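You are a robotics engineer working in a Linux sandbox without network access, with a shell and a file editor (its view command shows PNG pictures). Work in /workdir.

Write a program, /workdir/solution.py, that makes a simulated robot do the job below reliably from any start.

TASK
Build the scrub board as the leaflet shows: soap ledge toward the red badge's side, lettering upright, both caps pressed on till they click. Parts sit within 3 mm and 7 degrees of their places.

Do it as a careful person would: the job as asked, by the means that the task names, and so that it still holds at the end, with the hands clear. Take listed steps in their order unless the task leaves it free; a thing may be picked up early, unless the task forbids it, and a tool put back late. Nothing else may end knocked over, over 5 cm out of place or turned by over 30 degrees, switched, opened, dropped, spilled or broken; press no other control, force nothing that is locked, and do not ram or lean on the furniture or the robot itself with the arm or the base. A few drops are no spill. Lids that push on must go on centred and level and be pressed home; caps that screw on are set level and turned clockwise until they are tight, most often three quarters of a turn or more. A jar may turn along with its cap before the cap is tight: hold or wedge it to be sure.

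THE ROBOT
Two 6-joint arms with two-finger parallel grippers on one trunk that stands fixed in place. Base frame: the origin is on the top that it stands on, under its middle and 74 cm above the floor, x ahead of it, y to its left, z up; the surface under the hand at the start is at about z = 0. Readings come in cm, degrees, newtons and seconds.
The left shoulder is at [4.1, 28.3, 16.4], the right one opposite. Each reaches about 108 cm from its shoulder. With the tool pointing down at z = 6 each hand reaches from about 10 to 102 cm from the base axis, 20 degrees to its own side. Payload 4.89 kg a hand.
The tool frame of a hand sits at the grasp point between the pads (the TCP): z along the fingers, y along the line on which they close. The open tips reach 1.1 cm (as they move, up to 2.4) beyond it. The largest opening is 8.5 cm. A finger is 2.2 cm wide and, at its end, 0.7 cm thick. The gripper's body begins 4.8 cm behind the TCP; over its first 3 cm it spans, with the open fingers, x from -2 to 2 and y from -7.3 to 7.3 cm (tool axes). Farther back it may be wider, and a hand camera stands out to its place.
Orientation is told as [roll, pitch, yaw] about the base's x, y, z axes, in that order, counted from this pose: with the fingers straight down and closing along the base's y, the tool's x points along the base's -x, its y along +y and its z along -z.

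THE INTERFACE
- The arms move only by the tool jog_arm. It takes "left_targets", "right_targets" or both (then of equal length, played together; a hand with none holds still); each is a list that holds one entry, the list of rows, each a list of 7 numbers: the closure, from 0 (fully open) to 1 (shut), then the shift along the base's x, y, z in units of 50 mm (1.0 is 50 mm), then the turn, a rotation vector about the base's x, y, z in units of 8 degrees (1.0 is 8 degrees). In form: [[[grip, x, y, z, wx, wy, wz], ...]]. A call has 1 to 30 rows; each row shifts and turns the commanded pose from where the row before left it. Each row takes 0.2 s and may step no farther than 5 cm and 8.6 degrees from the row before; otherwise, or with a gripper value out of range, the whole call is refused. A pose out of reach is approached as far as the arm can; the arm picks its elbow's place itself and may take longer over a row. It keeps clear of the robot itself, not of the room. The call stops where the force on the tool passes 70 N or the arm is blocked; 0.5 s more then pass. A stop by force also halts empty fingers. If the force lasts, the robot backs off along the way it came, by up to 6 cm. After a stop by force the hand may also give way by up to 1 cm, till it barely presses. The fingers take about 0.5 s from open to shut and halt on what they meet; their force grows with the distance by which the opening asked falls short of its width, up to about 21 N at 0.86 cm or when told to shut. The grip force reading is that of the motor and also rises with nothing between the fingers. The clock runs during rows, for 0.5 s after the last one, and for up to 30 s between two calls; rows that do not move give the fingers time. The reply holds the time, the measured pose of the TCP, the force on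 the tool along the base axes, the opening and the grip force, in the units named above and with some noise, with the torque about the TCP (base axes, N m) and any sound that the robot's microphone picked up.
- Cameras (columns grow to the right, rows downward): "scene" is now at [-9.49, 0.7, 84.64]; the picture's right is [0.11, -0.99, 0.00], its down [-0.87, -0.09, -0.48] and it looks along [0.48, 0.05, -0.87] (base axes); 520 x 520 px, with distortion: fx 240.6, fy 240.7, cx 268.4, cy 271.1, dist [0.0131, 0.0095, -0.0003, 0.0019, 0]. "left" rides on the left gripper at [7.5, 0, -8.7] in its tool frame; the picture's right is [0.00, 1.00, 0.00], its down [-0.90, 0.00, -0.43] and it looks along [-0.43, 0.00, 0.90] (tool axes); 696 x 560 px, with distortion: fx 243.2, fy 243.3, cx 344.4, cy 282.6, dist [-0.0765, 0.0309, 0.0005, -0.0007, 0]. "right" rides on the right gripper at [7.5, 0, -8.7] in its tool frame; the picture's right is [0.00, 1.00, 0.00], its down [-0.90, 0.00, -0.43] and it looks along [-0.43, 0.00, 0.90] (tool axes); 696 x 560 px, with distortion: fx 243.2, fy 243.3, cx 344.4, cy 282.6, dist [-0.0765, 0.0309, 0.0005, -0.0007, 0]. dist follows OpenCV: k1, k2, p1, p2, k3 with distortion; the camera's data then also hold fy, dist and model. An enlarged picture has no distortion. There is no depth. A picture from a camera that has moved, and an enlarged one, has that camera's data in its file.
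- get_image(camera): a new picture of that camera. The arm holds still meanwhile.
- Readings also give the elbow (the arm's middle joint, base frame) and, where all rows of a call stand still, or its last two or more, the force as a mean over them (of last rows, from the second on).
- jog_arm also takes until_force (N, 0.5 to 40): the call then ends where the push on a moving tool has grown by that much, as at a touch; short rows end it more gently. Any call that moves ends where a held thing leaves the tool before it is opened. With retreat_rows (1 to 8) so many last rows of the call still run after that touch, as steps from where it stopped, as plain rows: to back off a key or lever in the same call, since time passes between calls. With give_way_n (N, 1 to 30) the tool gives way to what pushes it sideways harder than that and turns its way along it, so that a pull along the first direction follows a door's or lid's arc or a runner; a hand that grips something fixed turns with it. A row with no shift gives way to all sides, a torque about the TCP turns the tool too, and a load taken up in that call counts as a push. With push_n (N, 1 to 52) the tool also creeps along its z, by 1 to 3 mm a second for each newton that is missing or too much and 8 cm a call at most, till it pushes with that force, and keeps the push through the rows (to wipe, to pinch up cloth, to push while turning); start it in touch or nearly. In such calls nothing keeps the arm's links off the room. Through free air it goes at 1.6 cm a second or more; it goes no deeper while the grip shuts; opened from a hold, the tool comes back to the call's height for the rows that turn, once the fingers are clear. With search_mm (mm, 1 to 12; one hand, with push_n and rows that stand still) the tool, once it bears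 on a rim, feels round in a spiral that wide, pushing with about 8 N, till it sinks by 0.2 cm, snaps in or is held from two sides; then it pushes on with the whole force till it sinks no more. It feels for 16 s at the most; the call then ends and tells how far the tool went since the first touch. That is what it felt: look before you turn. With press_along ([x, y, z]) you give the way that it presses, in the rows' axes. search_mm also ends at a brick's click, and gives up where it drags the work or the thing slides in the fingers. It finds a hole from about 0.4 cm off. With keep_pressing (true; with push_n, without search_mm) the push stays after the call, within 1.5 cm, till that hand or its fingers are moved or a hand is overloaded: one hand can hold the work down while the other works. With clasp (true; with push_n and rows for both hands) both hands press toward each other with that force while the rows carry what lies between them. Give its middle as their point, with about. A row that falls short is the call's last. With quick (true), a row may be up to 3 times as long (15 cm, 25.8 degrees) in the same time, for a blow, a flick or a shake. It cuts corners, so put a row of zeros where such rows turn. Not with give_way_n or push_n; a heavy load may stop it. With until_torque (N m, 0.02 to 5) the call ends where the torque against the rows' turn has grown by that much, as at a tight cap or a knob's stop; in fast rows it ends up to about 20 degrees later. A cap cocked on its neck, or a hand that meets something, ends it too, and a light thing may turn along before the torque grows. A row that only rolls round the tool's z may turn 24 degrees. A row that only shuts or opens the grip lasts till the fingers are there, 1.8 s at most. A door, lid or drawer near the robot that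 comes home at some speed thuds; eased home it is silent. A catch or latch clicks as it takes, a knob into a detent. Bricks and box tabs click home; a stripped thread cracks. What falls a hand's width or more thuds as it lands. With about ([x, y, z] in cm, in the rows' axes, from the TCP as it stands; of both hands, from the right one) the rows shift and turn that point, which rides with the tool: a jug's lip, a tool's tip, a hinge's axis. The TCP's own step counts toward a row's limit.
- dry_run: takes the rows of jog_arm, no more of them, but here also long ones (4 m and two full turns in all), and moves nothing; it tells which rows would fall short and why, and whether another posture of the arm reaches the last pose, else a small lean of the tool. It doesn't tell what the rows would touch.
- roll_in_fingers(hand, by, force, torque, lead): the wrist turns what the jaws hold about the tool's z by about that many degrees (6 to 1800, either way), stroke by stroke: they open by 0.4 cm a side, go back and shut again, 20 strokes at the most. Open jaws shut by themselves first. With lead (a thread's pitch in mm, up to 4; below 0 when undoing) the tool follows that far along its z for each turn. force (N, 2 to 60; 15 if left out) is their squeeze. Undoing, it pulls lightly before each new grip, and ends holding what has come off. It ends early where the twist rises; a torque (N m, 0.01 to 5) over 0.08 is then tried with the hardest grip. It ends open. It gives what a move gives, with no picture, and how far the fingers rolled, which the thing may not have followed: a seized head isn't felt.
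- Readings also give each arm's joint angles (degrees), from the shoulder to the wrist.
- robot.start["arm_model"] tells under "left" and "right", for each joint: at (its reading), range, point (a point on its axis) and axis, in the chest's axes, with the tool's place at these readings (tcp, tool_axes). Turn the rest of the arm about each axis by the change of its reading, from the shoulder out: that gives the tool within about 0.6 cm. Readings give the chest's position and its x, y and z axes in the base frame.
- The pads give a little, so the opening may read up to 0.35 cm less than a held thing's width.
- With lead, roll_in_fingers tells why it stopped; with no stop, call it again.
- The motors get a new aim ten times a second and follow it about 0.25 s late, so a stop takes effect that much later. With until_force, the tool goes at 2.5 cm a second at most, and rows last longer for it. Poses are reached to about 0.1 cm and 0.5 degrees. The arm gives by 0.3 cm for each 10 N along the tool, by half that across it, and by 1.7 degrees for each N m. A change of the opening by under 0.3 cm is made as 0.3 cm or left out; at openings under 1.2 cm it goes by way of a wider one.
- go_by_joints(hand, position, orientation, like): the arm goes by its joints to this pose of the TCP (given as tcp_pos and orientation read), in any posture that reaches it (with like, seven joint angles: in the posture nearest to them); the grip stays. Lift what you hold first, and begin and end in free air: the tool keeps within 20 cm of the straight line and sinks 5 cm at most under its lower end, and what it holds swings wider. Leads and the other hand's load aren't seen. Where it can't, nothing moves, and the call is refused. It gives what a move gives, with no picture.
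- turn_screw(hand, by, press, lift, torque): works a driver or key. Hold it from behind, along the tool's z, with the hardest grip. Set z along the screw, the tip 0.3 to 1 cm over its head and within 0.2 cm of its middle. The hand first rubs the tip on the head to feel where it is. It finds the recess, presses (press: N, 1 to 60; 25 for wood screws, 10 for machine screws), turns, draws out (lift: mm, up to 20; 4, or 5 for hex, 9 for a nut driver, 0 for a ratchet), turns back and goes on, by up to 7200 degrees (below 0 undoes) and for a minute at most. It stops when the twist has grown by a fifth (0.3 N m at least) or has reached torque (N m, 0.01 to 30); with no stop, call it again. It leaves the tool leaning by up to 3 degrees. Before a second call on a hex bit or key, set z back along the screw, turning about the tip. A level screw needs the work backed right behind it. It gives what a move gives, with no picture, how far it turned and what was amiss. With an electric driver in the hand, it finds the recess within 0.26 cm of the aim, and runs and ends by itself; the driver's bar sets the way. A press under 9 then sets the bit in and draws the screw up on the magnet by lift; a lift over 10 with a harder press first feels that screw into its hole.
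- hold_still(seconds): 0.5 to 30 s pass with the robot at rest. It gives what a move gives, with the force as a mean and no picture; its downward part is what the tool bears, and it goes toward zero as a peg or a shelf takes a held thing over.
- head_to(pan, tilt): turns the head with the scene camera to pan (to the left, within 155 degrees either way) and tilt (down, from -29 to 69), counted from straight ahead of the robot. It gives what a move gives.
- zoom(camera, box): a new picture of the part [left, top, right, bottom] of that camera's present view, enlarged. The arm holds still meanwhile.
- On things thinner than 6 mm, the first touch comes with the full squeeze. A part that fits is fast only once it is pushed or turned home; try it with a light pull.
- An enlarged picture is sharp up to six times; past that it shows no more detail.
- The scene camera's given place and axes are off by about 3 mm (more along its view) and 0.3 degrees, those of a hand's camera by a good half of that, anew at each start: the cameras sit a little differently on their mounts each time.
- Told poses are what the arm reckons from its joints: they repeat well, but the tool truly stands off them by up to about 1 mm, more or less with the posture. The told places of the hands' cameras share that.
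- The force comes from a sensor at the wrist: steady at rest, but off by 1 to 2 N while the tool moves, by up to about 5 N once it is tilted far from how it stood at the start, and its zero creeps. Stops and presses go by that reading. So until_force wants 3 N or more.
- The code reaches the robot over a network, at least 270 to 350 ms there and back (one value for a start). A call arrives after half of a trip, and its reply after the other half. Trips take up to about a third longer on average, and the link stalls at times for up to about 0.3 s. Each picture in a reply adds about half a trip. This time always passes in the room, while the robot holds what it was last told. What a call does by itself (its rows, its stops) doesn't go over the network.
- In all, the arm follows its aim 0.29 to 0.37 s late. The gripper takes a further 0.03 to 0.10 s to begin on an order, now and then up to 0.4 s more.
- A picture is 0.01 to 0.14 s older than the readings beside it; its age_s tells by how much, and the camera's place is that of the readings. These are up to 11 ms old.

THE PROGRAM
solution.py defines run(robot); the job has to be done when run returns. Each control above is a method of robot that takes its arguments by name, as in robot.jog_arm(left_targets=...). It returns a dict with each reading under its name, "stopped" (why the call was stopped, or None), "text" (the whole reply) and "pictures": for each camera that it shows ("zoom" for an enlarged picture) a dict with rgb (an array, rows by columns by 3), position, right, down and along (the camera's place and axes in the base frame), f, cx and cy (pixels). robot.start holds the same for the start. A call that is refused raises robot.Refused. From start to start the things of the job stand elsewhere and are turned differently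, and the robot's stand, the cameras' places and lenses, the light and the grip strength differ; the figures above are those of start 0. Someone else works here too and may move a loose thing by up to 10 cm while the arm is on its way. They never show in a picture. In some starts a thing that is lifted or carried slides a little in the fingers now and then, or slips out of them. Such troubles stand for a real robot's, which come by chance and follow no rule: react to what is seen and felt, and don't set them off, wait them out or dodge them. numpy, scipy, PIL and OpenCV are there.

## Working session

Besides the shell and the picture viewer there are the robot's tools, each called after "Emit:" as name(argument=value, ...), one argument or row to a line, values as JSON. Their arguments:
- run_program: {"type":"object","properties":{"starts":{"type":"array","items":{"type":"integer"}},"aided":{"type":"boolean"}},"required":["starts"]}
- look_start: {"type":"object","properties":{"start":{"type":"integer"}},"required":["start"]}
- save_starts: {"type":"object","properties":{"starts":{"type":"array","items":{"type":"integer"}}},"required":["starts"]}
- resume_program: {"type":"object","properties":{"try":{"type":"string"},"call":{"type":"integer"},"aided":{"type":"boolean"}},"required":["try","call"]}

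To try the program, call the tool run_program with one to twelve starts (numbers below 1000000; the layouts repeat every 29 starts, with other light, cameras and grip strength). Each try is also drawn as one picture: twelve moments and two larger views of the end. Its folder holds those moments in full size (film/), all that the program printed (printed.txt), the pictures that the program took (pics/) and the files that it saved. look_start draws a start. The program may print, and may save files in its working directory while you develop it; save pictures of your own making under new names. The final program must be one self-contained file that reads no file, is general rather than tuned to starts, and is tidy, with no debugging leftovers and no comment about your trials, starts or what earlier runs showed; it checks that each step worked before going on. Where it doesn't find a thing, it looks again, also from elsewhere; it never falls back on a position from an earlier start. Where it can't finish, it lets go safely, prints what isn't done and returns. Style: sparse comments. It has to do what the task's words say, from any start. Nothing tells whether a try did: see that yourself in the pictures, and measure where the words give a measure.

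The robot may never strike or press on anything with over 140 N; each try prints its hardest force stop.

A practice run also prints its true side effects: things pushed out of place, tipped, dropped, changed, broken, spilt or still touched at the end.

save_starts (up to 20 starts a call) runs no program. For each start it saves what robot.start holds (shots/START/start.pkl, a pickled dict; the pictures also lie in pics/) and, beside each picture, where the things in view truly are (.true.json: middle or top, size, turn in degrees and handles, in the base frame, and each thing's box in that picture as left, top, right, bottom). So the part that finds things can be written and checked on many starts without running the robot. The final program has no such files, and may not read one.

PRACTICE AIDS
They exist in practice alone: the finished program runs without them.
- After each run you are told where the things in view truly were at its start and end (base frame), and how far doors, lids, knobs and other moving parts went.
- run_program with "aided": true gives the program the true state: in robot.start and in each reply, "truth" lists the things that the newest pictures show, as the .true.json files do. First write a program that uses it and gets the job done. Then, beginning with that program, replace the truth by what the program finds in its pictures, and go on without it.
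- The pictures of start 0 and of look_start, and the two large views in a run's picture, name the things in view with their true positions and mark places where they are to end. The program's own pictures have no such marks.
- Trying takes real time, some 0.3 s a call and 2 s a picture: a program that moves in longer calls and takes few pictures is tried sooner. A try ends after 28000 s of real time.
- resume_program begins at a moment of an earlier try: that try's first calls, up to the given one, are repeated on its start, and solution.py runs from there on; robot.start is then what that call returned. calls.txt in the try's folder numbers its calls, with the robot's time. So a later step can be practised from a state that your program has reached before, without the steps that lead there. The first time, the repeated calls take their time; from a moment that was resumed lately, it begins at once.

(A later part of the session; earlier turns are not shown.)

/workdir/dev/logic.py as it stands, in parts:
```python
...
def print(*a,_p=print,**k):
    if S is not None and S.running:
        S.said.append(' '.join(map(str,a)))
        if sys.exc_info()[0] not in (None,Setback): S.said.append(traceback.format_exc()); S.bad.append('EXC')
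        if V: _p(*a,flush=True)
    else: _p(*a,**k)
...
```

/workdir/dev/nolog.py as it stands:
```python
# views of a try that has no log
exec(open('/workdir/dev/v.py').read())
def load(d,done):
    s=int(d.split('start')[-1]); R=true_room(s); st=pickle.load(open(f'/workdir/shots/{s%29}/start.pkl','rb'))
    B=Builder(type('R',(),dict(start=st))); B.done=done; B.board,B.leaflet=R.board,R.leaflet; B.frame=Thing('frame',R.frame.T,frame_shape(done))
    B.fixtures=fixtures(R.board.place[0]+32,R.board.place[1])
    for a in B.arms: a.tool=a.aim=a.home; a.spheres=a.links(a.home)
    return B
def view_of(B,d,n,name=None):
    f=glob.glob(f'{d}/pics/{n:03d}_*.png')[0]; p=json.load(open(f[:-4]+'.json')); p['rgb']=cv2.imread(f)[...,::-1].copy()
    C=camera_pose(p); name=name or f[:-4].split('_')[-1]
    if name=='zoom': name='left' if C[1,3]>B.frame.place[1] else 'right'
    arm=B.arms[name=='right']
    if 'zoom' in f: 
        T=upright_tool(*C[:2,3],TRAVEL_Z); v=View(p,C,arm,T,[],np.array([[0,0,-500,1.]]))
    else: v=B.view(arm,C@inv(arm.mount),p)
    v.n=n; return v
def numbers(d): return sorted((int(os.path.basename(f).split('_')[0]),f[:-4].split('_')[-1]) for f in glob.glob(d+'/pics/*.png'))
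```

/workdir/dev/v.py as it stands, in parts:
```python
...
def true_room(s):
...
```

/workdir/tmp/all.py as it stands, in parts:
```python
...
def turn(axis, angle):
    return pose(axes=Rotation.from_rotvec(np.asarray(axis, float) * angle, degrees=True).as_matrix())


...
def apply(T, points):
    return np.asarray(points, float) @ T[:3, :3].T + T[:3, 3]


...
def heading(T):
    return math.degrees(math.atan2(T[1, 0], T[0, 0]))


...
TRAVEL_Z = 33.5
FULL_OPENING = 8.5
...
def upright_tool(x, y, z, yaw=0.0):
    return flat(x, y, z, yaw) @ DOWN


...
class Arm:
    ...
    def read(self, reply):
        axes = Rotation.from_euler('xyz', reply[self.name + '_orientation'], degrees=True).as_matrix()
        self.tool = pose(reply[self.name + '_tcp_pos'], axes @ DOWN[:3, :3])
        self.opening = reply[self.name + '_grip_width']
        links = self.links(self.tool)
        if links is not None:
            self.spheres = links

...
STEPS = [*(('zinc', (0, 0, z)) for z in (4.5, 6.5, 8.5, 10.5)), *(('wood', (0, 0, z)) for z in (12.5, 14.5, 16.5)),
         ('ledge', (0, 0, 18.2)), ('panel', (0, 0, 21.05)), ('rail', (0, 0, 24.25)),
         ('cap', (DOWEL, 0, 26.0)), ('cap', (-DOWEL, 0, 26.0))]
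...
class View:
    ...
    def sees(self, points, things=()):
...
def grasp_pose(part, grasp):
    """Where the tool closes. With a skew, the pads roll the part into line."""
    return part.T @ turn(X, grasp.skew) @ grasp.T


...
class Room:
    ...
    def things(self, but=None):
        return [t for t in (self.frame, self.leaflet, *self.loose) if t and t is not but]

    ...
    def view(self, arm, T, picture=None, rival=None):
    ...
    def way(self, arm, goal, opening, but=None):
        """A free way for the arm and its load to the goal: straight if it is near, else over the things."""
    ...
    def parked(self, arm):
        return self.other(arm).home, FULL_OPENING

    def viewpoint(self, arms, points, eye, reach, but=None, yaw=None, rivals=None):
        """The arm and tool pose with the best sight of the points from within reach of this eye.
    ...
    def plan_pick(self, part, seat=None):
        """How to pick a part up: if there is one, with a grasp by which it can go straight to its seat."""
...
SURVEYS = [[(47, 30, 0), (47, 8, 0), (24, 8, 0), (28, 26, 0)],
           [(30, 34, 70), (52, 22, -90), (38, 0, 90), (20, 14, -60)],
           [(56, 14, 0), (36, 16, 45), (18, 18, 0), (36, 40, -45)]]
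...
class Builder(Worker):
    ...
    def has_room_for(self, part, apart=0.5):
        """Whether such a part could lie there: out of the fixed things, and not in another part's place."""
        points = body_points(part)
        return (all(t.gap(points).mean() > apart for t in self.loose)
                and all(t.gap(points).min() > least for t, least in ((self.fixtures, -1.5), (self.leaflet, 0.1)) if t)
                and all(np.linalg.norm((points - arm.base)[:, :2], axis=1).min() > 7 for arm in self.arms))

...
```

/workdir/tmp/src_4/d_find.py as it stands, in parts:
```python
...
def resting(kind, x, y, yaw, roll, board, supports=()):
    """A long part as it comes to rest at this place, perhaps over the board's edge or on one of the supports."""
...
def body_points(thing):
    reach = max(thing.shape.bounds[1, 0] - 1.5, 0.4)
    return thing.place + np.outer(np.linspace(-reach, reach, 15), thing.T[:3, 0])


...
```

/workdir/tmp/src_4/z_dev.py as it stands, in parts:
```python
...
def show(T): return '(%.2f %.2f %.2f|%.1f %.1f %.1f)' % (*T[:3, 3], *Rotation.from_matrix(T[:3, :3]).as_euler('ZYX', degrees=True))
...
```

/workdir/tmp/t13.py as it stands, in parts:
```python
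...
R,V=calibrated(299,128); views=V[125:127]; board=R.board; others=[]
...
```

Emit:
run_program(
  starts=[1069,1070,1071,1072,1073,1093,1122,1094,1087,1088],
)

```text
start 1069: the program ran to its end; ended at 1279 s after 510 calls; force stops 0; side effects: none; picture: runs/048_start1069/film.png
truly, at the start (base frame, cm): scrub board frame middle [46.8, 5.1, 13.6], turned 2.0 degrees; zinc slat middle [19.8, 29.5, 1.0], turned -90.0 degrees; zinc slat middle [31.9, -19.2, 1.9], turned -90.0 degrees; zinc slat middle [28.8, 34.7, 1.9], turned -91.0 degrees; zinc slat middle [26.3, -19.2, 1.9], turned -90.0 degrees; wooden slat middle [31.7, 25.2, 1.9], turned -90.0 degrees; wooden slat middle [37.5, -19.2, 1.9], turned -90.0 degrees; wooden slat middle [42.5, 25.2, 1.9], turned -90.0 degrees; soap ledge middle [45.4, -19.2, 1.9], turned -90.0 degrees; head panel middle [53.6, 22.6, 0.6], turned 84.0 degrees; crown rail middle [15.7, -3.8, 0.7], turned 67.0 degrees; dowel cap middle [31.5, 6.0, 2.0], turned -90.0 degrees; dowel cap middle [31.5, 0.0, 2.0], turned -90.0 degrees; scrap tray middle [60.0, 20.5, 70.4], turned -90.0 degrees; filter board middle [60.0, -2.0, 68.5], turned -90.0 degrees; scrubber parts board middle [37.1, 3.0, 0.9], turned -90.0 degrees
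truly, at the end (base frame, cm): scrub board frame middle [46.8, 5.1, 13.6], turned 2.0 degrees; zinc slat middle [46.7, 5.1, 9.1], turned 3.0 degrees; zinc slat middle [46.4, 5.1, 5.1], turned -178.0 degrees; zinc slat middle [46.7, 5.2, 11.1], turned -178.0 degrees; zinc slat middle [46.5, 5.1, 7.1], turned -177.0 degrees; wooden slat middle [46.9, 5.1, 13.1], turned 2.0 degrees; wooden slat middle [47.0, 5.1, 17.0], turned -178.0 degrees; wooden slat middle [46.8, 5.1, 15.1], turned 3.0 degrees; soap ledge middle [47.2, 3.9, 19.0], turned 2.0 degrees; head panel middle [47.3, 5.2, 21.6], turned -178.0 degrees; crown rail middle [47.4, 5.1, 24.8], turned 2.0 degrees; dowel cap middle [56.6, 5.5, 26.1], turned -88.0 degrees; dowel cap middle [38.3, 4.8, 27.0], turned -87.0 degrees; folded orange t-shirt middle [35.1, 64.0, 3.1], turned -89.0 degrees; scrub board leaflet middle [63.1, -33.5, 13.3], turned -90.0 degrees
Step 3: the grip on the zinc failed.
Step 10: the rail slipped out.
The scrub board is built.

start 1070: the program ran to its end; ended at 1464 s after 600 calls; force stops 0; side effects: none; picture: runs/048_start1070/film.png
truly, at the start (base frame, cm): scrub board frame middle [37.1, 3.0, 14.0], turned -90.0 degrees; zinc slat middle [26.1, 26.6, 1.9], turned 98.0 degrees; zinc slat middle [31.9, -19.2, 1.9], turned -90.0 degrees; zinc slat middle [37.1, 25.2, 1.9], turned -90.0 degrees; zinc slat middle [26.3, -19.2, 1.9], turned -90.0 degrees; wooden slat middle [31.7, 25.2, 1.9], turned -90.0 degrees; wooden slat middle [37.5, -19.2, 1.9], turned -90.0 degrees; wooden slat middle [42.7, 29.8, 1.9], turned -105.0 degrees; soap ledge middle [45.4, -19.2, 1.9], turned -90.0 degrees; head panel middle [54.3, 28.4, 0.6], turned -96.0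 degrees; crown rail middle [26.1, 3.0, 1.6], turned -90.0 degrees; dowel cap middle [31.5, 6.0, 2.0], turned -90.0 degrees; dowel cap middle [49.7, -8.5, 2.0], turned -167.0 degrees; scrubber parts board middle [37.1, 3.0, 0.9], turned -90.0 degrees; scrub board leaflet middle [63.7, -27.5, 13.3], turned -89.0 degrees
truly, at the end (base frame, cm): scrub board frame middle [37.1, 3.0, 14.0], turned -90.0 degrees; zinc slat middle [37.1, 2.9, 11.5], turned 90.0 degrees; zinc slat middle [37.1, 2.9, 9.5], turned -90.0 degrees; zinc slat middle [37.1, 3.0, 7.5], turned 90.0 degrees; zinc slat middle [37.1, 3.1, 5.5], turned -90.0 degrees; wooden slat middle [37.1, 3.0, 13.5], turned -90.0 degrees; wooden slat middle [37.1, 3.0, 17.5], turned -90.0 degrees; wooden slat middle [37.1, 3.0, 15.5], turned 90.0 degrees; soap ledge middle [35.9, 2.9, 19.4], turned -90.0 degrees; head panel middle [37.1, 3.0, 22.1], turned 90.0 degrees; crown rail middle [37.1, 3.0, 25.2], turned 90.0 degrees; dowel cap middle [37.1, -6.2, 27.0], turned -91.0 degrees; dowel cap middle [37.1, 12.1, 27.0], turned 176.0 degrees; folded orange t-shirt middle [35.1, 64.0, 3.1], turned -89.0 degrees; folded orange t-shirt middle [36.1, 64.4, 1.0], turned -91.0 degrees; scrub board leaflet middle [63.7, -27.5, 13.3], turned -89.0 degrees
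Step 5: the wood slipped out.
Step 9: the panel slipped out.
Step 12: the cap slipped out.
Step 12: the cap is not seen well in the hand.
Step 12: the cap slipped out.
The scrub board is built.

start 1071: the program ran to its end; ended at 904 s after 378 calls; force stops 0; side effects: none; picture: runs/048_start1071/film.png
truly, at the start (base frame, cm): scrub board frame middle [37.1, 3.0, 14.0], turned -90.0 degrees; zinc slat middle [16.9, 31.5, 1.0], turned -125.0 degrees; zinc slat middle [31.9, -19.2, 1.9], turned -90.0 degrees; zinc slat middle [37.1, 25.2, 1.9], turned -90.0 degrees; zinc slat middle [26.3, -19.2, 1.9], turned -90.0 degrees; wooden slat middle [30.5, 32.2, 1.9], turned 74.0 degrees; wooden slat middle [37.5, -19.2, 1.9], turned -90.0 degrees; wooden slat middle [41.2, 29.9, 1.9], turned 95.0 degrees; soap ledge middle [45.4, -19.2, 1.9], turned -90.0 degrees; head panel middle [46.6, 5.7, 3.1], turned -93.0 degrees; crown rail middle [16.1, -6.9, 1.2], turned -50.0 degrees; dowel cap middle [31.5, 6.0, 2.0], turned -90.0 degrees; dowel cap middle [31.5, 0.0, 2.0], turned -90.0 degrees; filter board middle [60.0, -2.0, 68.5], turned -90.0 degrees; scrap tray middle [60.0, 20.5, 70.4], turned -90.0 degrees; filter head middle [60.0, -2.0, 77.2], turned -90.0 degrees
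truly, at the end (base frame, cm): scrub board frame middle [37.1, 3.0, 14.0], turned -90.0 degrees; zinc slat middle [37.1, 3.0, 11.5], turned -90.0 degrees; zinc slat middle [37.1, 3.1, 7.5], turned -90.0 degrees; zinc slat middle [37.0, 3.0, 9.5], turned -90.0 degrees; zinc slat middle [37.1, 3.1, 5.5], turned -90.0 degrees; wooden slat middle [37.1, 3.0, 13.5], turned 90.0 degrees; wooden slat middle [37.0, 3.0, 15.5], turned 90.0 degrees; soap ledge middle [36.0, 3.0, 19.4], turned -90.0 degrees; head panel middle [37.1, 3.0, 22.1], turned -90.0 degrees; crown rail middle [37.1, 3.0, 25.2], turned -90.0 degrees; dowel cap middle [37.1, 12.1, 27.0], turned -91.0 degrees; dowel cap middle [37.1, -6.2, 27.0], turned -91.0 degrees; folded orange t-shirt middle [35.1, 64.0, 3.1], turned -89.0 degrees; folded orange t-shirt middle [36.1, 64.4, 1.0], turned -91.0 degrees; scrub board leaflet middle [64.4, -30.0, 13.3], turned -90.0 degrees; black peg middle [60.7, 59.0, 0.8], turned -82.0 degrees
The scrub board is built.

start 1072: the program ran to its end; ended at 1032 s after 411 calls; force stops 0; side effects: none; picture: runs/048_start1072/film.png
truly, at the start (base frame, cm): scrub board frame middle [37.1, 3.0, 14.0], turned -90.0 degrees; zinc slat middle [25.8, 30.4, 1.9], turned 66.0 degrees; zinc slat middle [31.9, -19.2, 1.9], turned -90.0 degrees; zinc slat middle [37.1, 25.2, 1.9], turned -90.0 degrees; zinc slat middle [26.3, -19.2, 1.9], turned -90.0 degrees; wooden slat middle [31.7, 25.2, 1.9], turned -90.0 degrees; wooden slat middle [37.5, -19.2, 1.9], turned -90.0 degrees; wooden slat middle [42.7, 27.5, 1.9], turned -96.0 degrees; soap ledge middle [45.4, -19.2, 1.9], turned -90.0 degrees; head panel middle [48.1, 25.2, 3.1], turned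 -90.0 degrees; crown rail middle [18.2, -4.9, 0.7], turned -83.0 degrees; dowel cap middle [27.3, 3.8, 2.0], turned -92.0 degrees; dowel cap middle [47.9, 3.5, 2.0], turned 3.0 degrees; filter board middle [60.0, -2.0, 68.5], turned -90.0 degrees; scrap tray middle [60.0, 20.5, 70.4], turned -90.0 degrees; scrubber parts board middle [37.1, 3.0, 0.9], turned -90.0 degrees
truly, at the end (base frame, cm): scrub board frame middle [37.1, 3.0, 14.0], turned -90.0 degrees; zinc slat middle [37.1, 3.0, 11.5], turned 90.0 degrees; zinc slat middle [37.1, 3.1, 9.5], turned -90.0 degrees; zinc slat middle [37.1, 2.9, 5.5], turned -90.0 degrees; zinc slat middle [37.1, 3.0, 7.5], turned -90.0 degrees; wooden slat middle [37.1, 3.0, 15.5], turned -90.0 degrees; wooden slat middle [37.1, 3.1, 13.5], turned -90.0 degrees; wooden slat middle [37.1, 2.9, 17.5], turned -90.0 degrees; soap ledge middle [35.9, 3.0, 19.4], turned -90.0 degrees; head panel middle [37.1, 3.0, 22.1], turned -90.0 degrees; crown rail middle [37.1, 3.0, 25.2], turned -90.0 degrees; dowel cap middle [37.1, 12.1, 27.0], turned -77.0 degrees; dowel cap middle [37.1, -6.2, 27.0], turned 1.0 degrees; folded orange t-shirt middle [35.1, 64.0, 3.1], turned -89.0 degrees; folded orange t-shirt middle [36.1, 64.4, 1.0], turned -91.0 degrees; scrub board leaflet middle [64.0, -27.7, 13.3], turned -90.0 degrees
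Step 3: the zinc is no longer where it was.
The scrub board is built.

start 1073: the program ran to its end; ended at 1121 s after 457 calls; force stops 0; side effects: none; picture: runs/048_start1073/film.png
truly, at the start (base frame, cm): scrub board frame middle [37.1, 3.0, 14.0], turned -90.0 degrees; zinc slat middle [17.3, 17.4, 1.0], turned -92.0 degrees; zinc slat middle [31.9, -19.2, 1.9], turned -90.0 degrees; zinc slat middle [37.1, 25.2, 1.9], turned -90.0 degrees; zinc slat middle [26.3, -19.2, 1.9], turned -90.0 degrees; wooden slat middle [31.0, 30.8, 1.9], turned 63.0 degrees; wooden slat middle [37.5, -19.2, 1.9], turned -90.0 degrees; wooden slat middle [42.5, 25.2, 1.9], turned -90.0 degrees; soap ledge middle [45.4, -19.2, 1.9], turned -90.0 degrees; head panel middle [48.1, 25.2, 3.1], turned -90.0 degrees; crown rail middle [19.4, -1.3, 1.3], turned -44.0 degrees; dowel cap middle [45.9, 2.4, 2.0], turned -104.0 degrees; dowel cap middle [52.0, 4.7, 1.4], turned 43.0 degrees; filter board middle [60.0, -2.0, 68.5], turned -90.0 degrees; scrap tray middle [60.0, 20.5, 70.4], turned -90.0 degrees; scrubber parts board middle [37.1, 3.0, 0.9], turned -90.0 degrees
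truly, at the end (base frame, cm): scrub board frame middle [37.1, 3.0, 14.0], turned -90.0 degrees; zinc slat middle [37.1, 3.1, 9.5], turned -90.0 degrees; zinc slat middle [37.1, 3.0, 11.5], turned -90.0 degrees; zinc slat middle [37.1, 3.1, 5.5], turned -90.0 degrees; zinc slat middle [37.1, 3.1, 7.5], turned -90.0 degrees; wooden slat middle [37.1, 3.0, 13.5], turned -90.0 degrees; wooden slat middle [37.1, 2.9, 15.5], turned -90.0 degrees; wooden slat middle [37.1, 2.9, 17.5], turned -90.0 degrees; soap ledge middle [36.0, 3.0, 19.4], turned -90.0 degrees; head panel middle [37.1, 3.0, 22.1], turned -90.0 degrees; crown rail middle [37.1, 3.1, 25.2], turned -90.0 degrees; dowel cap middle [37.1, 12.1, 27.1], turned -91.0 degrees; dowel cap middle [37.1, -6.1, 27.0], turned -2.0 degrees; folded orange t-shirt middle [35.1, 64.0, 3.1], turned -89.0 degrees; scrub board leaflet middle [63.3, -32.9, 13.3], turned -92.0 degrees; folded orange t-shirt middle [36.1, 64.4, 1.0], turned -91.0 degrees
Step 11: the cap is not seen well in the hand.
The scrub board is built.

start 1093: the program ran to its end; ended at 3188 s after 1167 calls; force stops 0; side effects: none; picture: runs/048_start1093/film.png
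truly, at the start (base frame, cm): scrub board frame middle [25.5, 2.3, 14.0], turned -88.0 degrees; zinc slat middle [9.5, 26.5, 1.7], turned 39.0 degrees; zinc slat middle [21.0, -20.0, 1.9], turned -88.0 degrees; zinc slat middle [24.7, 34.0, 1.9], turned 93.0 degrees; zinc slat middle [15.4, -20.2, 1.9], turned -88.0 degrees; wooden slat middle [19.4, 24.3, 1.9], turned -88.0 degrees; wooden slat middle [26.6, -19.9, 1.9], turned -88.0 degrees; wooden slat middle [30.2, 24.7, 1.9], turned -88.0 degrees; soap ledge middle [34.5, -19.6, 1.9], turned -88.0 degrees; head panel middle [42.6, 17.9, 0.6], turned -99.0 degrees; crown rail middle [14.5, 2.0, 1.6], turned -88.0 degrees; dowel cap middle [42.6, -14.8, 1.2], turned -148.0 degrees; dowel cap middle [36.5, 3.3, 2.0], turned -90.0 degrees; scrub board leaflet middle [53.8, -28.4, 13.3], turned -88.0 degrees; filter board middle [50.0, -2.0, 68.5], turned -90.0 degrees; black peg middle [50.7, 59.0, 0.8], turned -82.0 degrees
truly, at the end (base frame, cm): scrub board frame middle [25.5, 2.3, 14.0], turned -88.0 degrees; zinc slat middle [6.3, 24.4, 1.0], turned 77.0 degrees; zinc slat middle [25.5, 2.3, 5.5], turned -88.0 degrees; zinc slat middle [25.5, 2.4, 7.5], turned -88.0 degrees; zinc slat middle [25.5, 2.4, 9.5], turned -88.0 degrees; wooden slat middle [19.4, 24.3, 1.9], turned -88.0 degrees; wooden slat middle [26.6, -19.9, 1.9], turned -88.0 degrees; wooden slat middle [30.2, 24.7, 1.9], turned -88.0 degrees; soap ledge middle [34.5, -19.6, 1.9], turned -88.0 degrees; head panel middle [42.6, 17.9, 0.6], turned -99.0 degrees; crown rail middle [14.5, 2.0, 1.6], turned -88.0 degrees; dowel cap middle [42.6, -14.8, 1.2], turned -148.0 degrees; dowel cap middle [36.5, 3.3, 2.0], turned -90.0 degrees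; scrub board leaflet middle [53.8, -28.4, 13.3], turned -88.0 degrees; black peg middle [50.7, 59.0, 0.8], turned -82.0 degrees; folded orange t-shirt middle [25.1, 64.0, 3.1], turned -89.0 degrees
Step 2: the zinc is no longer where it was.
Step 3: the zinc slipped out.
Step 4: no zinc can be picked up.
Step 4: the zinc slipped out.
Step 4: no zinc can be picked up.
Step 4: no zinc can be picked up.
Step 4: no zinc can be picked up.
Step 4: no zinc can be picked up.
Step 4: no zinc can be picked up.
Step 4: no zinc can be picked up.
Step 4: no zinc can be picked up.
Step 4: no zinc can be picked up.
Step 4: no zinc can be picked up.
Step 4: no zinc can be picked up.
Step 4: no zinc can be picked up.
Step 4: no zinc can be picked up.
Step 4: no zinc can be picked up.
Step 4: no zinc can be picked up.
Step 4: the zinc is not where it was.
Step 4: no zinc can be picked up.
Step 4: no zinc can be picked up.
Step 4: no zinc can be picked up.
Not done: zinc, wood, wood, wood, ledge, panel, rail, cap, cap

start 1122: the program ran to its end; ended at 1297 s after 489 calls; force stops 0; side effects: none; picture: runs/048_start1122/film.png
truly, at the start (base frame, cm): scrub board frame middle [25.5, 2.3, 14.0], turned -88.0 degrees; zinc slat middle [9.5, 26.5, 1.7], turned 39.0 degrees; zinc slat middle [21.0, -20.0, 1.9], turned -88.0 degrees; zinc slat middle [24.7, 34.0, 1.9], turned 93.0 degrees; zinc slat middle [15.4, -20.2, 1.9], turned -88.0 degrees; wooden slat middle [19.4, 24.3, 1.9], turned -88.0 degrees; wooden slat middle [26.6, -19.9, 1.9], turned -88.0 degrees; wooden slat middle [30.2, 24.7, 1.9], turned -88.0 degrees; soap ledge middle [34.5, -19.6, 1.9], turned -88.0 degrees; head panel middle [42.6, 17.9, 0.6], turned -99.0 degrees; crown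 rail middle [14.5, 2.0, 1.6], turned -88.0 degrees; dowel cap middle [42.6, -14.8, 1.2], turned -148.0 degrees; dowel cap middle [36.5, 3.3, 2.0], turned -90.0 degrees; scrub board leaflet middle [53.8, -28.4, 13.3], turned -88.0 degrees; scrap tray middle [50.0, 20.5, 70.4], turned -90.0 degrees; filter board middle [50.0, -2.0, 68.5], turned -90.0 degrees
truly, at the end (base frame, cm): scrub board frame middle [25.5, 2.3, 14.0], turned -88.0 degrees; zinc slat middle [25.5, 2.2, 11.5], turned 92.0 degrees; zinc slat middle [25.5, 2.3, 5.5], turned -88.0 degrees; zinc slat middle [25.5, 2.4, 9.5], turned 92.0 degrees; zinc slat middle [25.5, 2.2, 7.5], turned -88.0 degrees; wooden slat middle [25.5, 2.3, 17.5], turned -88.0 degrees; wooden slat middle [25.5, 2.3, 13.5], turned -88.0 degrees; wooden slat middle [25.5, 2.2, 15.5], turned -88.0 degrees; soap ledge middle [24.3, 2.2, 19.4], turned -88.0 degrees; head panel middle [25.5, 2.3, 22.1], turned 92.0 degrees; crown rail middle [25.5, 2.2, 25.2], turned 92.0 degrees; dowel cap middle [25.8, -6.8, 27.0], turned -135.0 degrees; dowel cap middle [25.2, 11.4, 27.0], turned -89.0 degrees; scrub board leaflet middle [53.8, -28.4, 13.3], turned -88.0 degrees; black peg middle [50.7, 59.0, 0.8], turned -82.0 degrees; folded orange t-shirt middle [25.1, 64.0, 3.1], turned -89.0 degrees
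Step 2: the grip on the zinc failed.
The scrub board is built.

start 1094: the program ran to its end; ended at 1100 s after 400 calls; force stops 0; side effects: none; picture: runs/048_start1094/film.png
truly, at the start (base frame, cm): scrub board frame middle [26.3, 3.6, 14.0], turned -88.0 degrees; zinc slat middle [4.3, 21.7, 1.0], turned -113.0 degrees; zinc slat middle [22.1, -18.8, 1.9], turned -88.0 degrees; zinc slat middle [25.4, 25.8, 1.9], turned -88.0 degrees; zinc slat middle [16.5, -19.0, 1.9], turned -88.0 degrees; wooden slat middle [19.7, 29.6, 1.9], turned 111.0 degrees; wooden slat middle [27.7, -18.6, 1.9], turned -88.0 degrees; wooden slat middle [30.8, 26.0, 1.9], turned -88.0 degrees; soap ledge middle [35.6, -18.2, 1.9], turned -88.0 degrees; head panel middle [41.6, 26.8, 1.5], turned -52.0 degrees; crown rail middle [12.4, 1.1, 1.5], turned -89.0 degrees; dowel cap middle [20.6, 6.4, 2.0], turned -88.0 degrees; dowel cap middle [39.0, 4.6, 2.0], turned -147.0 degrees; scrub board leaflet middle [54.0, -24.9, 13.3], turned -90.0 degrees; scrubber parts board middle [26.3, 3.6, 0.9], turned -88.0 degrees
truly, at the end (base frame, cm): scrub board frame middle [26.3, 3.6, 14.0], turned -88.0 degrees; zinc slat middle [26.3, 3.5, 9.5], turned -88.0 degrees; zinc slat middle [26.4, 3.5, 7.5], turned -88.0 degrees; zinc slat middle [26.3, 3.6, 11.5], turned 92.0 degrees; zinc slat middle [26.4, 3.5, 5.5], turned -88.0 degrees; wooden slat middle [26.4, 3.6, 17.5], turned 92.0 degrees; wooden slat middle [26.3, 3.6, 13.5], turned -87.0 degrees; wooden slat middle [26.3, 3.5, 15.5], turned -88.0 degrees; soap ledge middle [25.2, 3.5, 19.4], turned -88.0 degrees; head panel middle [26.4, 3.6, 22.1], turned 92.0 degrees; crown rail middle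 [26.3, 3.6, 25.2], turned 92.0 degrees; dowel cap middle [26.7, -5.6, 27.0], turned -147.0 degrees; dowel cap middle [26.0, 12.7, 27.0], turned -144.0 degrees; scrub board leaflet middle [54.0, -24.9, 13.3], turned -90.0 degrees; black peg middle [50.7, 59.0, 0.8], turned -82.0 degrees; folded orange t-shirt middle [25.1, 64.0, 3.1], turned -89.0 degrees
The scrub board is built.

start 1087: the program ran to its end; ended at 941 s after 384 calls; force stops 0; side effects: none; picture: runs/048_start1087/film.png
truly, at the start (base frame, cm): scrub board frame middle [50.9, 15.8, 13.6], turned -176.0 degrees; zinc slat middle [16.6, 28.9, 1.0], turned -65.0 degrees; zinc slat middle [32.9, -9.1, 1.9], turned -89.0 degrees; zinc slat middle [37.8, 42.7, 1.9], turned 92.0 degrees; zinc slat middle [27.3, -9.1, 1.9], turned -89.0 degrees; wooden slat middle [31.9, 37.1, 1.9], turned -110.0 degrees; wooden slat middle [38.5, -9.0, 1.9], turned -89.0 degrees; wooden slat middle [43.3, 39.1, 1.9], turned -102.0 degrees; soap ledge middle [46.4, -8.9, 1.9], turned -89.0 degrees; head panel middle [48.4, 35.6, 3.1], turned -89.0 degrees; crown rail middle [16.1, 8.9, 0.7], turned 64.0 degrees; dowel cap middle [34.7, 15.2, 2.0], turned -176.0 degrees; dowel cap middle [43.5, 27.6, 2.0], turned 101.0 degrees; scrub board leaflet middle [63.2, -17.2, 13.3], turned -91.0 degrees; scrubber parts board middle [37.8, 13.2, 0.9], turned -89.0 degrees; folded orange t-shirt middle [35.1, 74.0, 3.1], turned -89.0 degrees
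truly, at the end (base frame, cm): scrub board frame middle [51.0, 15.7, 13.6], turned -176.0 degrees; zinc slat middle [50.8, 15.8, 11.1], turned 4.0 degrees; zinc slat middle [50.7, 15.8, 7.1], turned -176.0 degrees; zinc slat middle [50.7, 15.7, 9.1], turned -176.0 degrees; zinc slat middle [50.6, 15.8, 5.1], turned -176.0 degrees; wooden slat middle [51.0, 15.8, 13.1], turned -176.0 degrees; wooden slat middle [51.0, 15.8, 15.1], turned -176.0 degrees; wooden slat middle [51.2, 15.8, 17.0], turned 4.0 degrees; soap ledge middle [51.2, 17.0, 19.0], turned -176.0 degrees; head panel middle [51.4, 15.8, 21.6], turned -176.0 degrees; crown rail middle [51.6, 15.8, 24.8], turned -176.0 degrees; dowel cap middle [60.7, 16.4, 26.1], turned -173.0 degrees; dowel cap middle [42.5, 15.1, 27.0], turned 75.0 degrees; folded orange t-shirt middle [35.1, 74.0, 3.1], turned -89.0 degrees; scrub board leaflet middle [63.2, -17.2, 13.3], turned -91.0 degrees
The scrub board is built.

start 1088: the program ran to its end; ended at 1090 s after 454 calls; force stops 0; side effects: none; picture: runs/048_start1088/film.png
truly, at the start (base frame, cm): scrub board frame middle [47.7, 5.7, 13.6], turned -163.0 degrees; zinc slat middle [16.9, 28.9, 1.0], turned 118.0 degrees; zinc slat middle [31.9, -19.2, 1.9], turned -90.0 degrees; zinc slat middle [37.1, 25.2, 1.9], turned -90.0 degrees; zinc slat middle [26.3, -19.2, 1.9], turned -90.0 degrees; wooden slat middle [31.2, 27.8, 1.9], turned 84.0 degrees; wooden slat middle [37.5, -19.2, 1.9], turned -90.0 degrees; wooden slat middle [42.5, 25.2, 1.9], turned -90.0 degrees; soap ledge middle [45.4, -19.2, 1.9], turned -90.0 degrees; head panel middle [48.1, 25.2, 3.1], turned -90.0 degrees; crown rail middle [17.6, -6.6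, 0.7], turned 75.0 degrees; dowel cap middle [31.5, 6.0, 2.0], turned -90.0 degrees; dowel cap middle [30.1, -3.3, 2.0], turned -180.0 degrees; scrubber parts board middle [37.1, 3.0, 0.9], turned -90.0 degrees; scrub board leaflet middle [63.4, -30.2, 13.3], turned -94.0 degrees
truly, at the end (base frame, cm): scrub board frame middle [47.7, 5.7, 13.6], turned -163.0 degrees; zinc slat middle [47.6, 5.7, 11.1], turned -163.0 degrees; zinc slat middle [47.3, 5.6, 7.1], turned -163.0 degrees; zinc slat middle [47.2, 5.6, 5.1], turned 17.0 degrees; zinc slat middle [47.4, 5.7, 9.1], turned -163.0 degrees; wooden slat middle [47.7, 5.7, 13.1], turned 17.0 degrees; wooden slat middle [47.7, 5.7, 15.1], turned -163.0 degrees; wooden slat middle [47.9, 5.8, 17.0], turned 17.0 degrees; soap ledge middle [47.7, 6.9, 19.0], turned -163.0 degrees; head panel middle [48.1, 5.8, 21.6], turned 17.0 degrees; crown rail middle [48.3, 5.9, 24.8], turned 17.0 degrees; dowel cap middle [57.0, 8.5, 26.1], turned -74.0 degrees; dowel cap middle [39.6, 3.2, 27.0], turned -178.0 degrees; folded orange t-shirt middle [35.1, 64.0, 3.1], turned -89.0 degrees; folded orange t-shirt middle [36.1, 64.4, 1.0], turned -91.0 degrees; scrub board leaflet middle [63.4, -30.2, 13.3], turned -94.0 degrees
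Step 2: the zinc is not seen well in the hand.
The scrub board is built.
```

```bash
cd /workdir && cut -c1-600 tmp/l0.txt
```

```text
100 L13 OK 150s moves 329 setbacks 3 {} []
101 L14 OK 133s moves 311 setbacks 4 {} []
102 L15 OK 119s moves 249 setbacks 1 {} []
103 L16 OK 93s moves 253 setbacks 1 {} []
104 L17 OK 125s moves 245 setbacks 1 {} []
/workdir/tmp/all.py:1422: UserWarning: Gimbal lock detected. Setting third angle to zero since it is not possible to uniquely determine all angles.
  self.follow(arm, path or straight(arm.aim, at_height(arm.aim, TRAVEL_Z), 2.5))
105 L18 OK 130s moves 377 setbacks 5 {} [('hand-frame', 'move<lay_down<set_down<regrip<do_step'), ('hand-frame', 'rise<lay_down<set_down<regrip<do_step')]
106 L19 OK 121s moves 267 setbacks 2 {} []
107 L20 OK 163s moves 380 setbacks 4 {'Step 12: the cap had to be raked out.': 1} []
108 L21 OK 162s moves 235 setbacks 0 {} []
/workdir/tmp/all.py:1415: UserWarning: Gimbal lock detected. Setting third angle to zero since it is not possible to uniquely determine all angles.
  if not self.follow(arm, path):
109 L22 OK 220s moves 628 setbacks 15 {} [('hand-frame', 'move<lay_down<set_down<regrip<do_step')]
110 L23 OK 90s moves 281 setbacks 2 {} []
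111 L24 OK 99s moves 374 setbacks 3 {} []
112 L25 OK 157s moves 338 setbacks 4 {} []
113 L26 OK 112s moves 330 setbacks 3 {} []
```

```bash
cd /workdir && cmp solution.py tmp/final_4.py && echo same; ps aux | grep logic.py | grep -v grep | wc -l; grep -v "Warning\|self.follow" tmp/l0.txt | cut -c1-400 | tail -30; ls runs/048_start1093/pics | wc -l; ls runs/048_start1093/film
```

```text
same
1
100 L13 OK 150s moves 329 setbacks 3 {} []
101 L14 OK 133s moves 311 setbacks 4 {} []
102 L15 OK 119s moves 249 setbacks 1 {} []
103 L16 OK 93s moves 253 setbacks 1 {} []
104 L17 OK 125s moves 245 setbacks 1 {} []
105 L18 OK 130s moves 377 setbacks 5 {} [('hand-frame', 'move<lay_down<set_down<regrip<do_step'), ('hand-frame', 'rise<lay_down<set_down<regrip<do_step')]
106 L19 OK 121s moves 267 setbacks 2 {} []
107 L20 OK 163s moves 380 setbacks 4 {'Step 12: the cap had to be raked out.': 1} []
108 L21 OK 162s moves 235 setbacks 0 {} []
109 L22 OK 220s moves 628 setbacks 15 {} [('hand-frame', 'move<lay_down<set_down<regrip<do_step')]
110 L23 OK 90s moves 281 setbacks 2 {} []
111 L24 OK 99s moves 374 setbacks 3 {} []
112 L25 OK 157s moves 338 setbacks 4 {} []
113 L26 OK 112s moves 330 setbacks 3 {} []
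114 L27 OK 159s moves 395 setbacks 6 {} []
115 L28 OK 217s moves 450 setbacks 8 {} []
116 L0 OK 137s moves 383 setbacks 5 {} []
1032
00_0s.png
01_53s.png
02_147s.png
03_268s.png
04_463s.png
05_723s.png
06_1115s.png
07_1379s.png
08_1713s.png
09_2111s.png
10_2616s.png
11_3188s.png
```

View /workdir/runs/048_start1093/film.png

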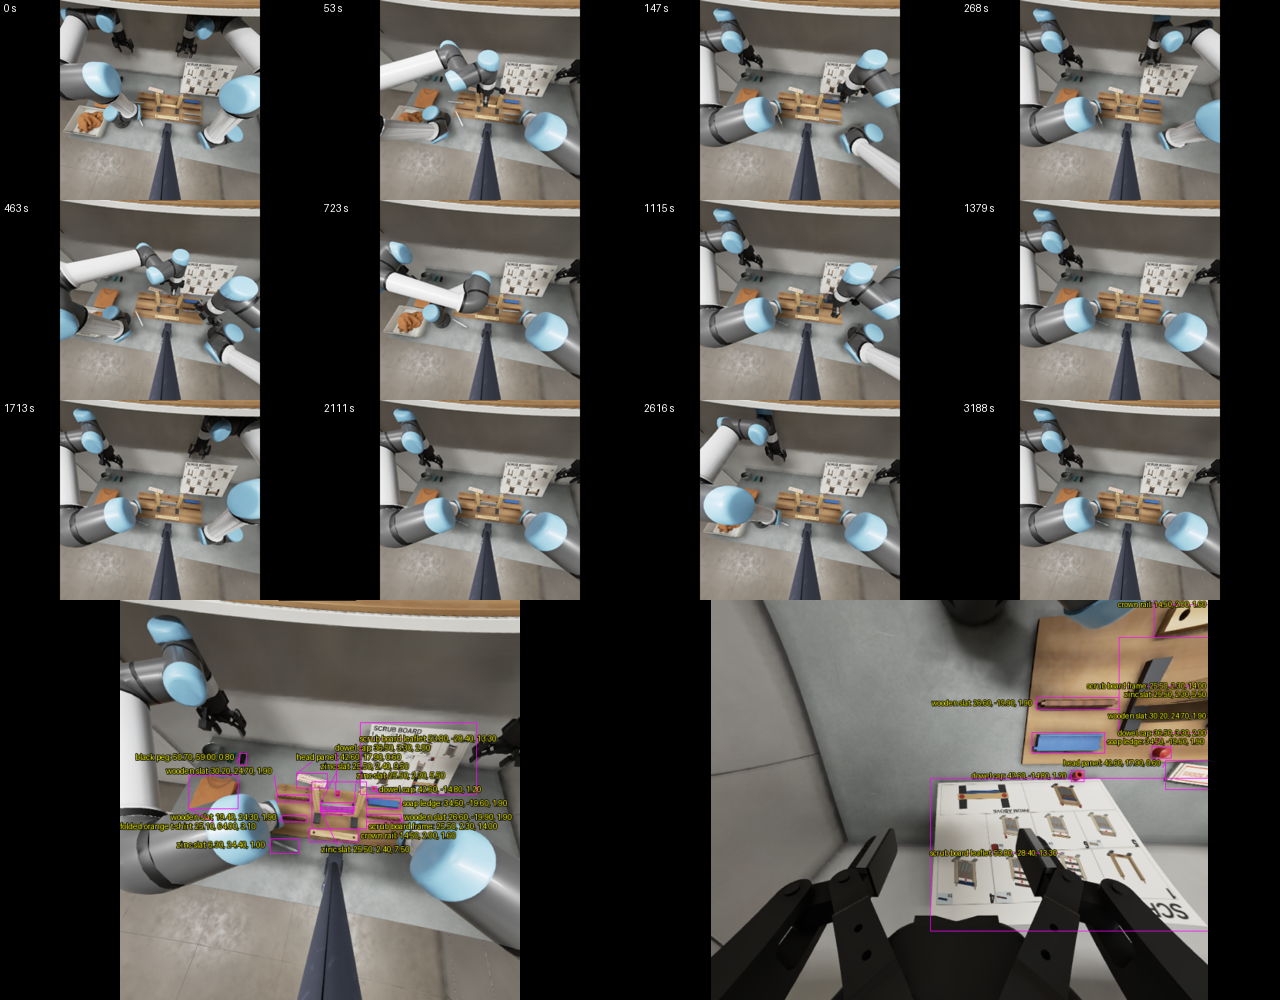

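```bash
cd /workdir && python3 - <<'E'
import glob,os,json
d='runs/048_start1093'
fs=sorted(glob.glob(d+'/pics/*.png'),key=lambda f:int(os.path.basename(f).split('_')[0]))
for f in fs[-48:]:
    j=json.load(open(f[:-4]+'.json')); print(os.path.basename(f),[round(v) for v in j['position']],[round(v,1) for v in j['along']], end=' | ')
E
cat > tmp/t10.py <<'E'
exec(open('/workdir/dev/nolog.py').read())
B=load('x_start1093',3); R=true_room(1093)
part=resting('zinc',6.3,24.4,77,0,B.board); B.loose=[t for t in R.loose if t.kind!='zinc']
print('room',B.has_room_for(part)); B.loose.append(part)
t=time.time(); p=B.plan_pick(part,STEPS[3][1]); print(p and (p.arm.name,p.cost,show(grasp_pose(part,p.grasp))),time.time()-t)
for a in (90,270):
    eye=part.place+apply(turn(Z,heading(part.T)+a),13*X)
    for reach in (6,24):
        arm,T=B.viewpoint(B.arms,part.corners,eye,reach,part)
        print(a,reach,arm and (arm.name,show(T),B.view(arm,T,rival=B.parked(arm)).sees(part.corners,B.things(part)).mean()))
for arm in B.arms[:1]:
  for S in SURVEYS:
    for x,y,yaw in S:
        T=upright_tool(x,y*arm.side,TRAVEL_Z,yaw*arm.side); w=B.way(arm,T,FULL_OPENING)
        print((x,y,yaw),bool(w),w and B.view(arm,T).sees(body_points(part),B.things(part)).mean())
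E
python3 tmp/t10.py; sed -n '/^MAP\|^CELL/p;/^class Chart/,/^def rim/p;/^def nearest_views/,/^def free_cells/p' src/d_find.py
```

```text
1128_right.png [48, -14, 42] [0.4, -0.0, -0.9] | 1130_right.png [31, -11, 42] [0.3, -0.3, -0.9] | 1132_right.png [10, -18, 42] [0.4, -0.0, -0.9] | 1134_right.png [31, -45, 42] [0.3, 0.3, -0.9] | 1137_zoom.png [30, 20, 42] [0.3, -0.3, -0.9] | 1139_zoom.png [55, 16, 42] [0.0, -0.4, -0.9] | 1142_zoom.png [13, -20, 42] [-0.0, 0.4, -0.9] | 1144_zoom.png [39, -20, 42] [0.3, 0.3, -0.9] | 1147_left.png [40, 30, 42] [0.4, -0.0, -0.9] | 1149_left.png [40, 8, 42] [0.4, 0.0, -0.9] | 1151_left.png [17, 8, 42] [0.4, -0.0, -0.9] | 1153_left.png [20, 26, 42] [0.4, 0.0, -0.9] | 1155_left.png [27, 27, 42] [0.1, 0.4, -0.9] | 1157_left.png [52, 30, 42] [0.0, -0.4, -0.9] | 1159_left.png [38, -8, 42] [-0.0, 0.4, -0.9] | 1161_left.png [16, 20, 42] [0.2, -0.4, -0.9] | 1164_right.png [39, -30, 42] [0.4, 0.0, -0.9] | 1166_right.png [39, -8, 42] [0.4, 0.0, -0.9] | 1168_right.png [16, -8, 42] [0.4, -0.0, -0.9] | 1170_right.png [20, -26, 42] [0.4, 0.0, -0.9] | 1172_right.png [27, -27, 42] [0.1, -0.4, -0.9] | 1174_right.png [52, -30, 42] [0.0, 0.4, -0.9] | 1176_right.png [38, 8, 42] [0.0, -0.4, -0.9] | 1178_right.png [16, -21, 42] [0.2, 0.4, -0.9] | 1182_zoom.png [30, 20, 42] [0.3, -0.3, -0.9] | 1184_zoom.png [55, 16, 42] [-0.0, -0.4, -0.9] | 1187_zoom.png [13, -20, 42] [-0.0, 0.4, -0.9] | 1189_zoom.png [39, -20, 42] [0.3, 0.3, -0.9] | 1192_left.png [40, 30, 42] [0.4, 0.0, -0.9] | 1194_left.png [39, 8, 42] [0.4, -0.0, -0.9] | 1196_left.png [17, 8, 42] [0.4, 0.0, -0.9] | 1198_left.png [20, 26, 42] [0.4, 0.0, -0.9] | 1200_left.png [48, 14, 42] [0.4, 0.0, -0.9] | 1202_left.png [31, 11, 42] [0.3, 0.3, -0.9] | 1204_left.png [11, 18, 42] [0.4, -0.0, -0.9] | 1206_left.png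 [31, 45, 42] [0.3, -0.3, -0.9] | 1209_right.png [39, -30, 42] [0.4, 0.0, -0.9] | 1211_right.png [40, -8, 42] [0.4, 0.0, -0.9] | 1213_right.png [17, -8, 42] [0.4, -0.0, -0.9] | 1215_right.png [20, -26, 42] [0.4, 0.0, -0.9] | 1217_right.png [48, -14, 42] [0.4, -0.0, -0.9] | 1219_right.png [31, -11, 42] [0.3, -0.3, -0.9] | 1221_right.png [11, -18, 42] [0.4, 0.0, -0.9] | 1223_right.png [31, -45, 42] [0.3, 0.3, -0.9] | 1226_zoom.png [30, 13, 42] [0.3, -0.3, -0.9] | 1228_zoom.png [55, 22, 42] [-0.0, -0.4, -0.9] | 1231_zoom.png [15, -27, 42] [0.3, 0.3, -0.9] | 1233_zoom.png [37, -13, 42] [-0.0, 0.4, -0.9] | room True
('left', np.float64(3.0294865950508454), '(5.59 21.33 3.18) ypr [  77.  -20. -180.]') 0.47670626640319824
90 6 ('left', '(-11.68 22.06 33.50) ypr [ 45.   0. 180.]', np.float64(1.0))
90 24 ('left', '(-11.68 22.06 33.50) ypr [ 45.   0. 180.]', np.float64(1.0))
270 6 ('left', '(24.23 16.16 33.50) ypr [135.   0. 180.]', np.float64(1.0))
270 24 ('left', '(24.23 16.16 33.50) ypr [135.   0. 180.]', np.float64(1.0))
(47, 30, 0) True 0.0
(47, 8, 0) True 0.0
(24, 8, 0) True 1.0
(28, 26, 0) True 1.0
(30, 34, 70) True 0.0
(52, 22, -90) False None
(38, 0, 90) True 0.8
(20, 14, -60) True 1.0
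(56, 14, 0) False None
(36, 16, 45) True 1.0
(18, 18, 0) True 1.0
(36, 40, -45) True 0.0
CELL = 0.25
MAP_X, MAP_Y = np.arange(-10, 78, CELL), np.arange(-64, 62, CELL)
MAP = grid(MAP_X, MAP_Y, [0]).reshape(len(MAP_X), len(MAP_Y), 3)
class Chart:
    """The views laid over each other on a surface of the given heights."""

    def __init__(self, views, heights, others=()):
        self.layers = []
        points = MAP + np.multiply.outer(heights, Z)
        for v in views:
            coarse = points[2::4, 2::4]
            rays = v.eye - coarse
            seen = v.sees(coarse.reshape(-1, 3), others).reshape(coarse.shape[:2])
            weight = cv2.erode(np.uint8(seen), np.ones((2, 2))) * rays[..., 2] ** 3 / np.linalg.norm(rays, axis=2) ** 5
            weight = cv2.resize(weight, MAP.shape[1::-1], interpolation=cv2.INTER_NEAREST)
            tint = tints(v, points)
            levels = np.uint8(np.clip(np.dstack(tint) * (200, 200, 80) + 128, 0, 255))
            odd = levels - cv2.medianBlur(levels, 37).astype(np.float32)
            ribs = cv2.blur(np.abs(tint[2] - cv2.GaussianBlur(tint[2], (0, 0), 1.5)), (3, 3))
            standing_out = ramp(np.linalg.norm(odd, axis=2), 4, 16)
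            cues = dict(dark=standing_out, panel=standing_out * ramp(tint[2], -0.9, -0.3), zinc=ramp(ribs, 0.01, 0.035),
                        rail=ramp(odd[..., 2], 2, 12) * ramp(tint[2], -0.8, 0.0))
            self.layers.append((weight, tint, cues))
        self.total = sum(layer[0] for layer in self.layers) + 1e-9

    def evidence(self, colour):
        """Where the colour is. Greys count where they stand out or are ribbed, and pale wood where it is brighter."""
        return np.float32(sum(weight * COLOURS[colour](*tint) * cues.get(colour, 1)
                              for weight, tint, cues in self.layers) / self.total)


def best_places(evidence, inside, around, yaws, count):
    """Where the evidence fills the patches inside, but none of those around: (score, x, y, yaw), best first."""
    def mean_over(image, b):
        size = np.maximum(np.rint(np.ptp(b, axis=0) / CELL), 1).astype(int)
        centre = np.rint(b.mean(0) / CELL).astype(int)
        return np.roll(cv2.blur(image, (size[1], size[0])), -centre[:2], (0, 1))

    side, scores = int(np.hypot(*evidence.shape)), []
    for yaw in yaws:
        warp = cv2.getRotationMatrix2D((evidence.shape[1] / 2, evidence.shape[0] / 2), -float(yaw), 1)
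        warp[:, 2] += (side - np.array(evidence.shape[::-1])) / 2
        image = cv2.warpAffine(evidence, warp, (side, side))
        fill = sum(mean_over(image, b) for b in inside) / len(inside)
        rims = [mean_over(image, b) for b in around]
        score = fill - (functools.reduce(np.maximum, rims) + sum(rims) / len(rims)) / 2
        scores.append(cv2.warpAffine(score, warp, evidence.shape[::-1], flags=cv2.WARP_INVERSE_MAP | cv2.INTER_LINEAR))
    best, which, places = np.max(scores, 0), np.argmax(scores, 0), []
    tops = np.argwhere((best >= cv2.dilate(best, np.ones((7, 7)))) & (best > 0.08))
    for i, j in sorted(tops, key=lambda p: -best[tuple(p)]):
        x, y = MAP_X[i], MAP_Y[j]
        if all(box_distance(apply(inv(flat(a, b, 0, c)), [[x, y, 0]]), np.array(inside)) > 0.5
               for _, a, b, c in places):
            places.append((best[i, j], x, y, yaws[which[i, j]]))
        if len(places) == count:
            break
    return places


def rim(x, y, ends, sides):
def nearest_views(views, place, others, count=4):
    points = np.array(place) + grid([-3, 0, 3], [-3, 0, 3], [0])
    worth = [v.sees(points, others).sum() * v.focal[0] / np.linalg.norm(v.eye - place) ** 2 for v in views]
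    return [views[i] for i in np.argsort(worth)[::-1][:count] if worth[i] > 0]


def bar_guesses(kind, T, roll, board, others, tilt=0, lift=0):
    """The part at rest on the ground and on what lies there, or else tilted or lifted by something unknown."""
    low, high = (resting(kind, *T[:2, 3], heading(T), roll, board, supports) for supports in ((), others))
    if tilt:
        height = low.T[2, 3] - 0.3 + SHAPES[kind].bounds[1, 0] * math.sin(math.radians(abs(tilt)))
        return [low.at(flat(*low.T[:2, 3], height, heading(T)) @ turn(Y, tilt) @ turn(X, roll))]
    return [t.at(shift(z=lift) @ t.T) for t in (low, high)[:1 + (distance(low.T, high.T) > 0.15)]]


def fit_bar(kind, x, y, yaw, rolls, views, board, others, thorough=False):
    """The best fit of a long part near this place. Fits at rest count for more, those that cut the frame for less."""
    def note(thing, penalty):
        depth = max((-t.gap(apply(thing.T, thing.shape.skin)).min() for t in others if t.kind == 'frame'), default=0)
        thing.score -= penalty + 0.15 * ramp(depth, 0.3, 0.5)
        tries.append(thing)

    tries, flips = [], (0, 180) if kind == 'ledge' else (0,)
    for (tilt, lift), aside in itertools.product(PROPS, (0, -0.8, 0.8)) if thorough else [((0, 0), 0)]:
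        if tries and best_of(tries).score > (SURE - 0.04 if tilt or lift else 0.72):
            break
        for roll, flip in itertools.product(rolls, flips):
            spot = flat(x, y, 0, yaw + flip) @ shift(y=aside)
            for guess in bar_guesses(kind, spot, roll, board, others, tilt, lift):
                free = fit(guess, (0.7, 0.35, 0.35, 4, 1, 2), views, others)
                free = fit(free, (0.25, 0.15, 0.2, 5, 1, 0.7), views, others)
                note(free, 0.06 if tilt or lift else 0.04)
                for still in bar_guesses(kind, flat(*free.place, heading(free.T)), roll, board, others):
                    note(fit(still, (0.2, 0.15, 0.08, 0.3, 0.2, 0.5), views, others), 0)
    thing = best_of(tries)
    rises = 0, np.abs(thing.T[2, 1:3]) @ np.ptp(thing.shape.bounds, axis=0)[1:] / 2  # its middle and its top
    thing.score *= ramp(max(colour_share(kind, body_points(thing) + z * Z, views, others) for z in rises), 0.1, 0.5)
    return thing


def find_bars(kind, count, views, board, others, charts, blanks):
    """Likely places of the long parts of one kind, best first. Blanks are where a close look has shown none."""
    half, places, found = SHAPES[kind].bounds[1, 0], [], []
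    for width, height, rolls in LIES[kind]:
        evidence = charts(height).evidence(kind) * free_cells(others)
        inside = [patch(-half + 0.3, half - 0.3, -width / 2, width / 2)]
        around = rim(half + 0.4, width / 2 + 0.3, 3, 1)
        places += [(*p, rolls) for p in best_places(evidence, inside, around, np.arange(0, 180, 4), count + 9)]
    for _, x, y, yaw, rolls in sorted(places, reverse=True):
        if sum(t.score > SURE for t in distinct(found)) < count:
            found.append(fit_bar(kind, x, y, yaw, rolls, nearest_views(views, (x, y, 1), others), board, others))
            if any(t.kind == kind and t.gap(body_points(found[-1])).mean() < 0.7 for t in blanks):
                found[-1].score *= 0.6
    return [t for t in distinct(found) if t.score > 0.25]


def free_cells(things):
```

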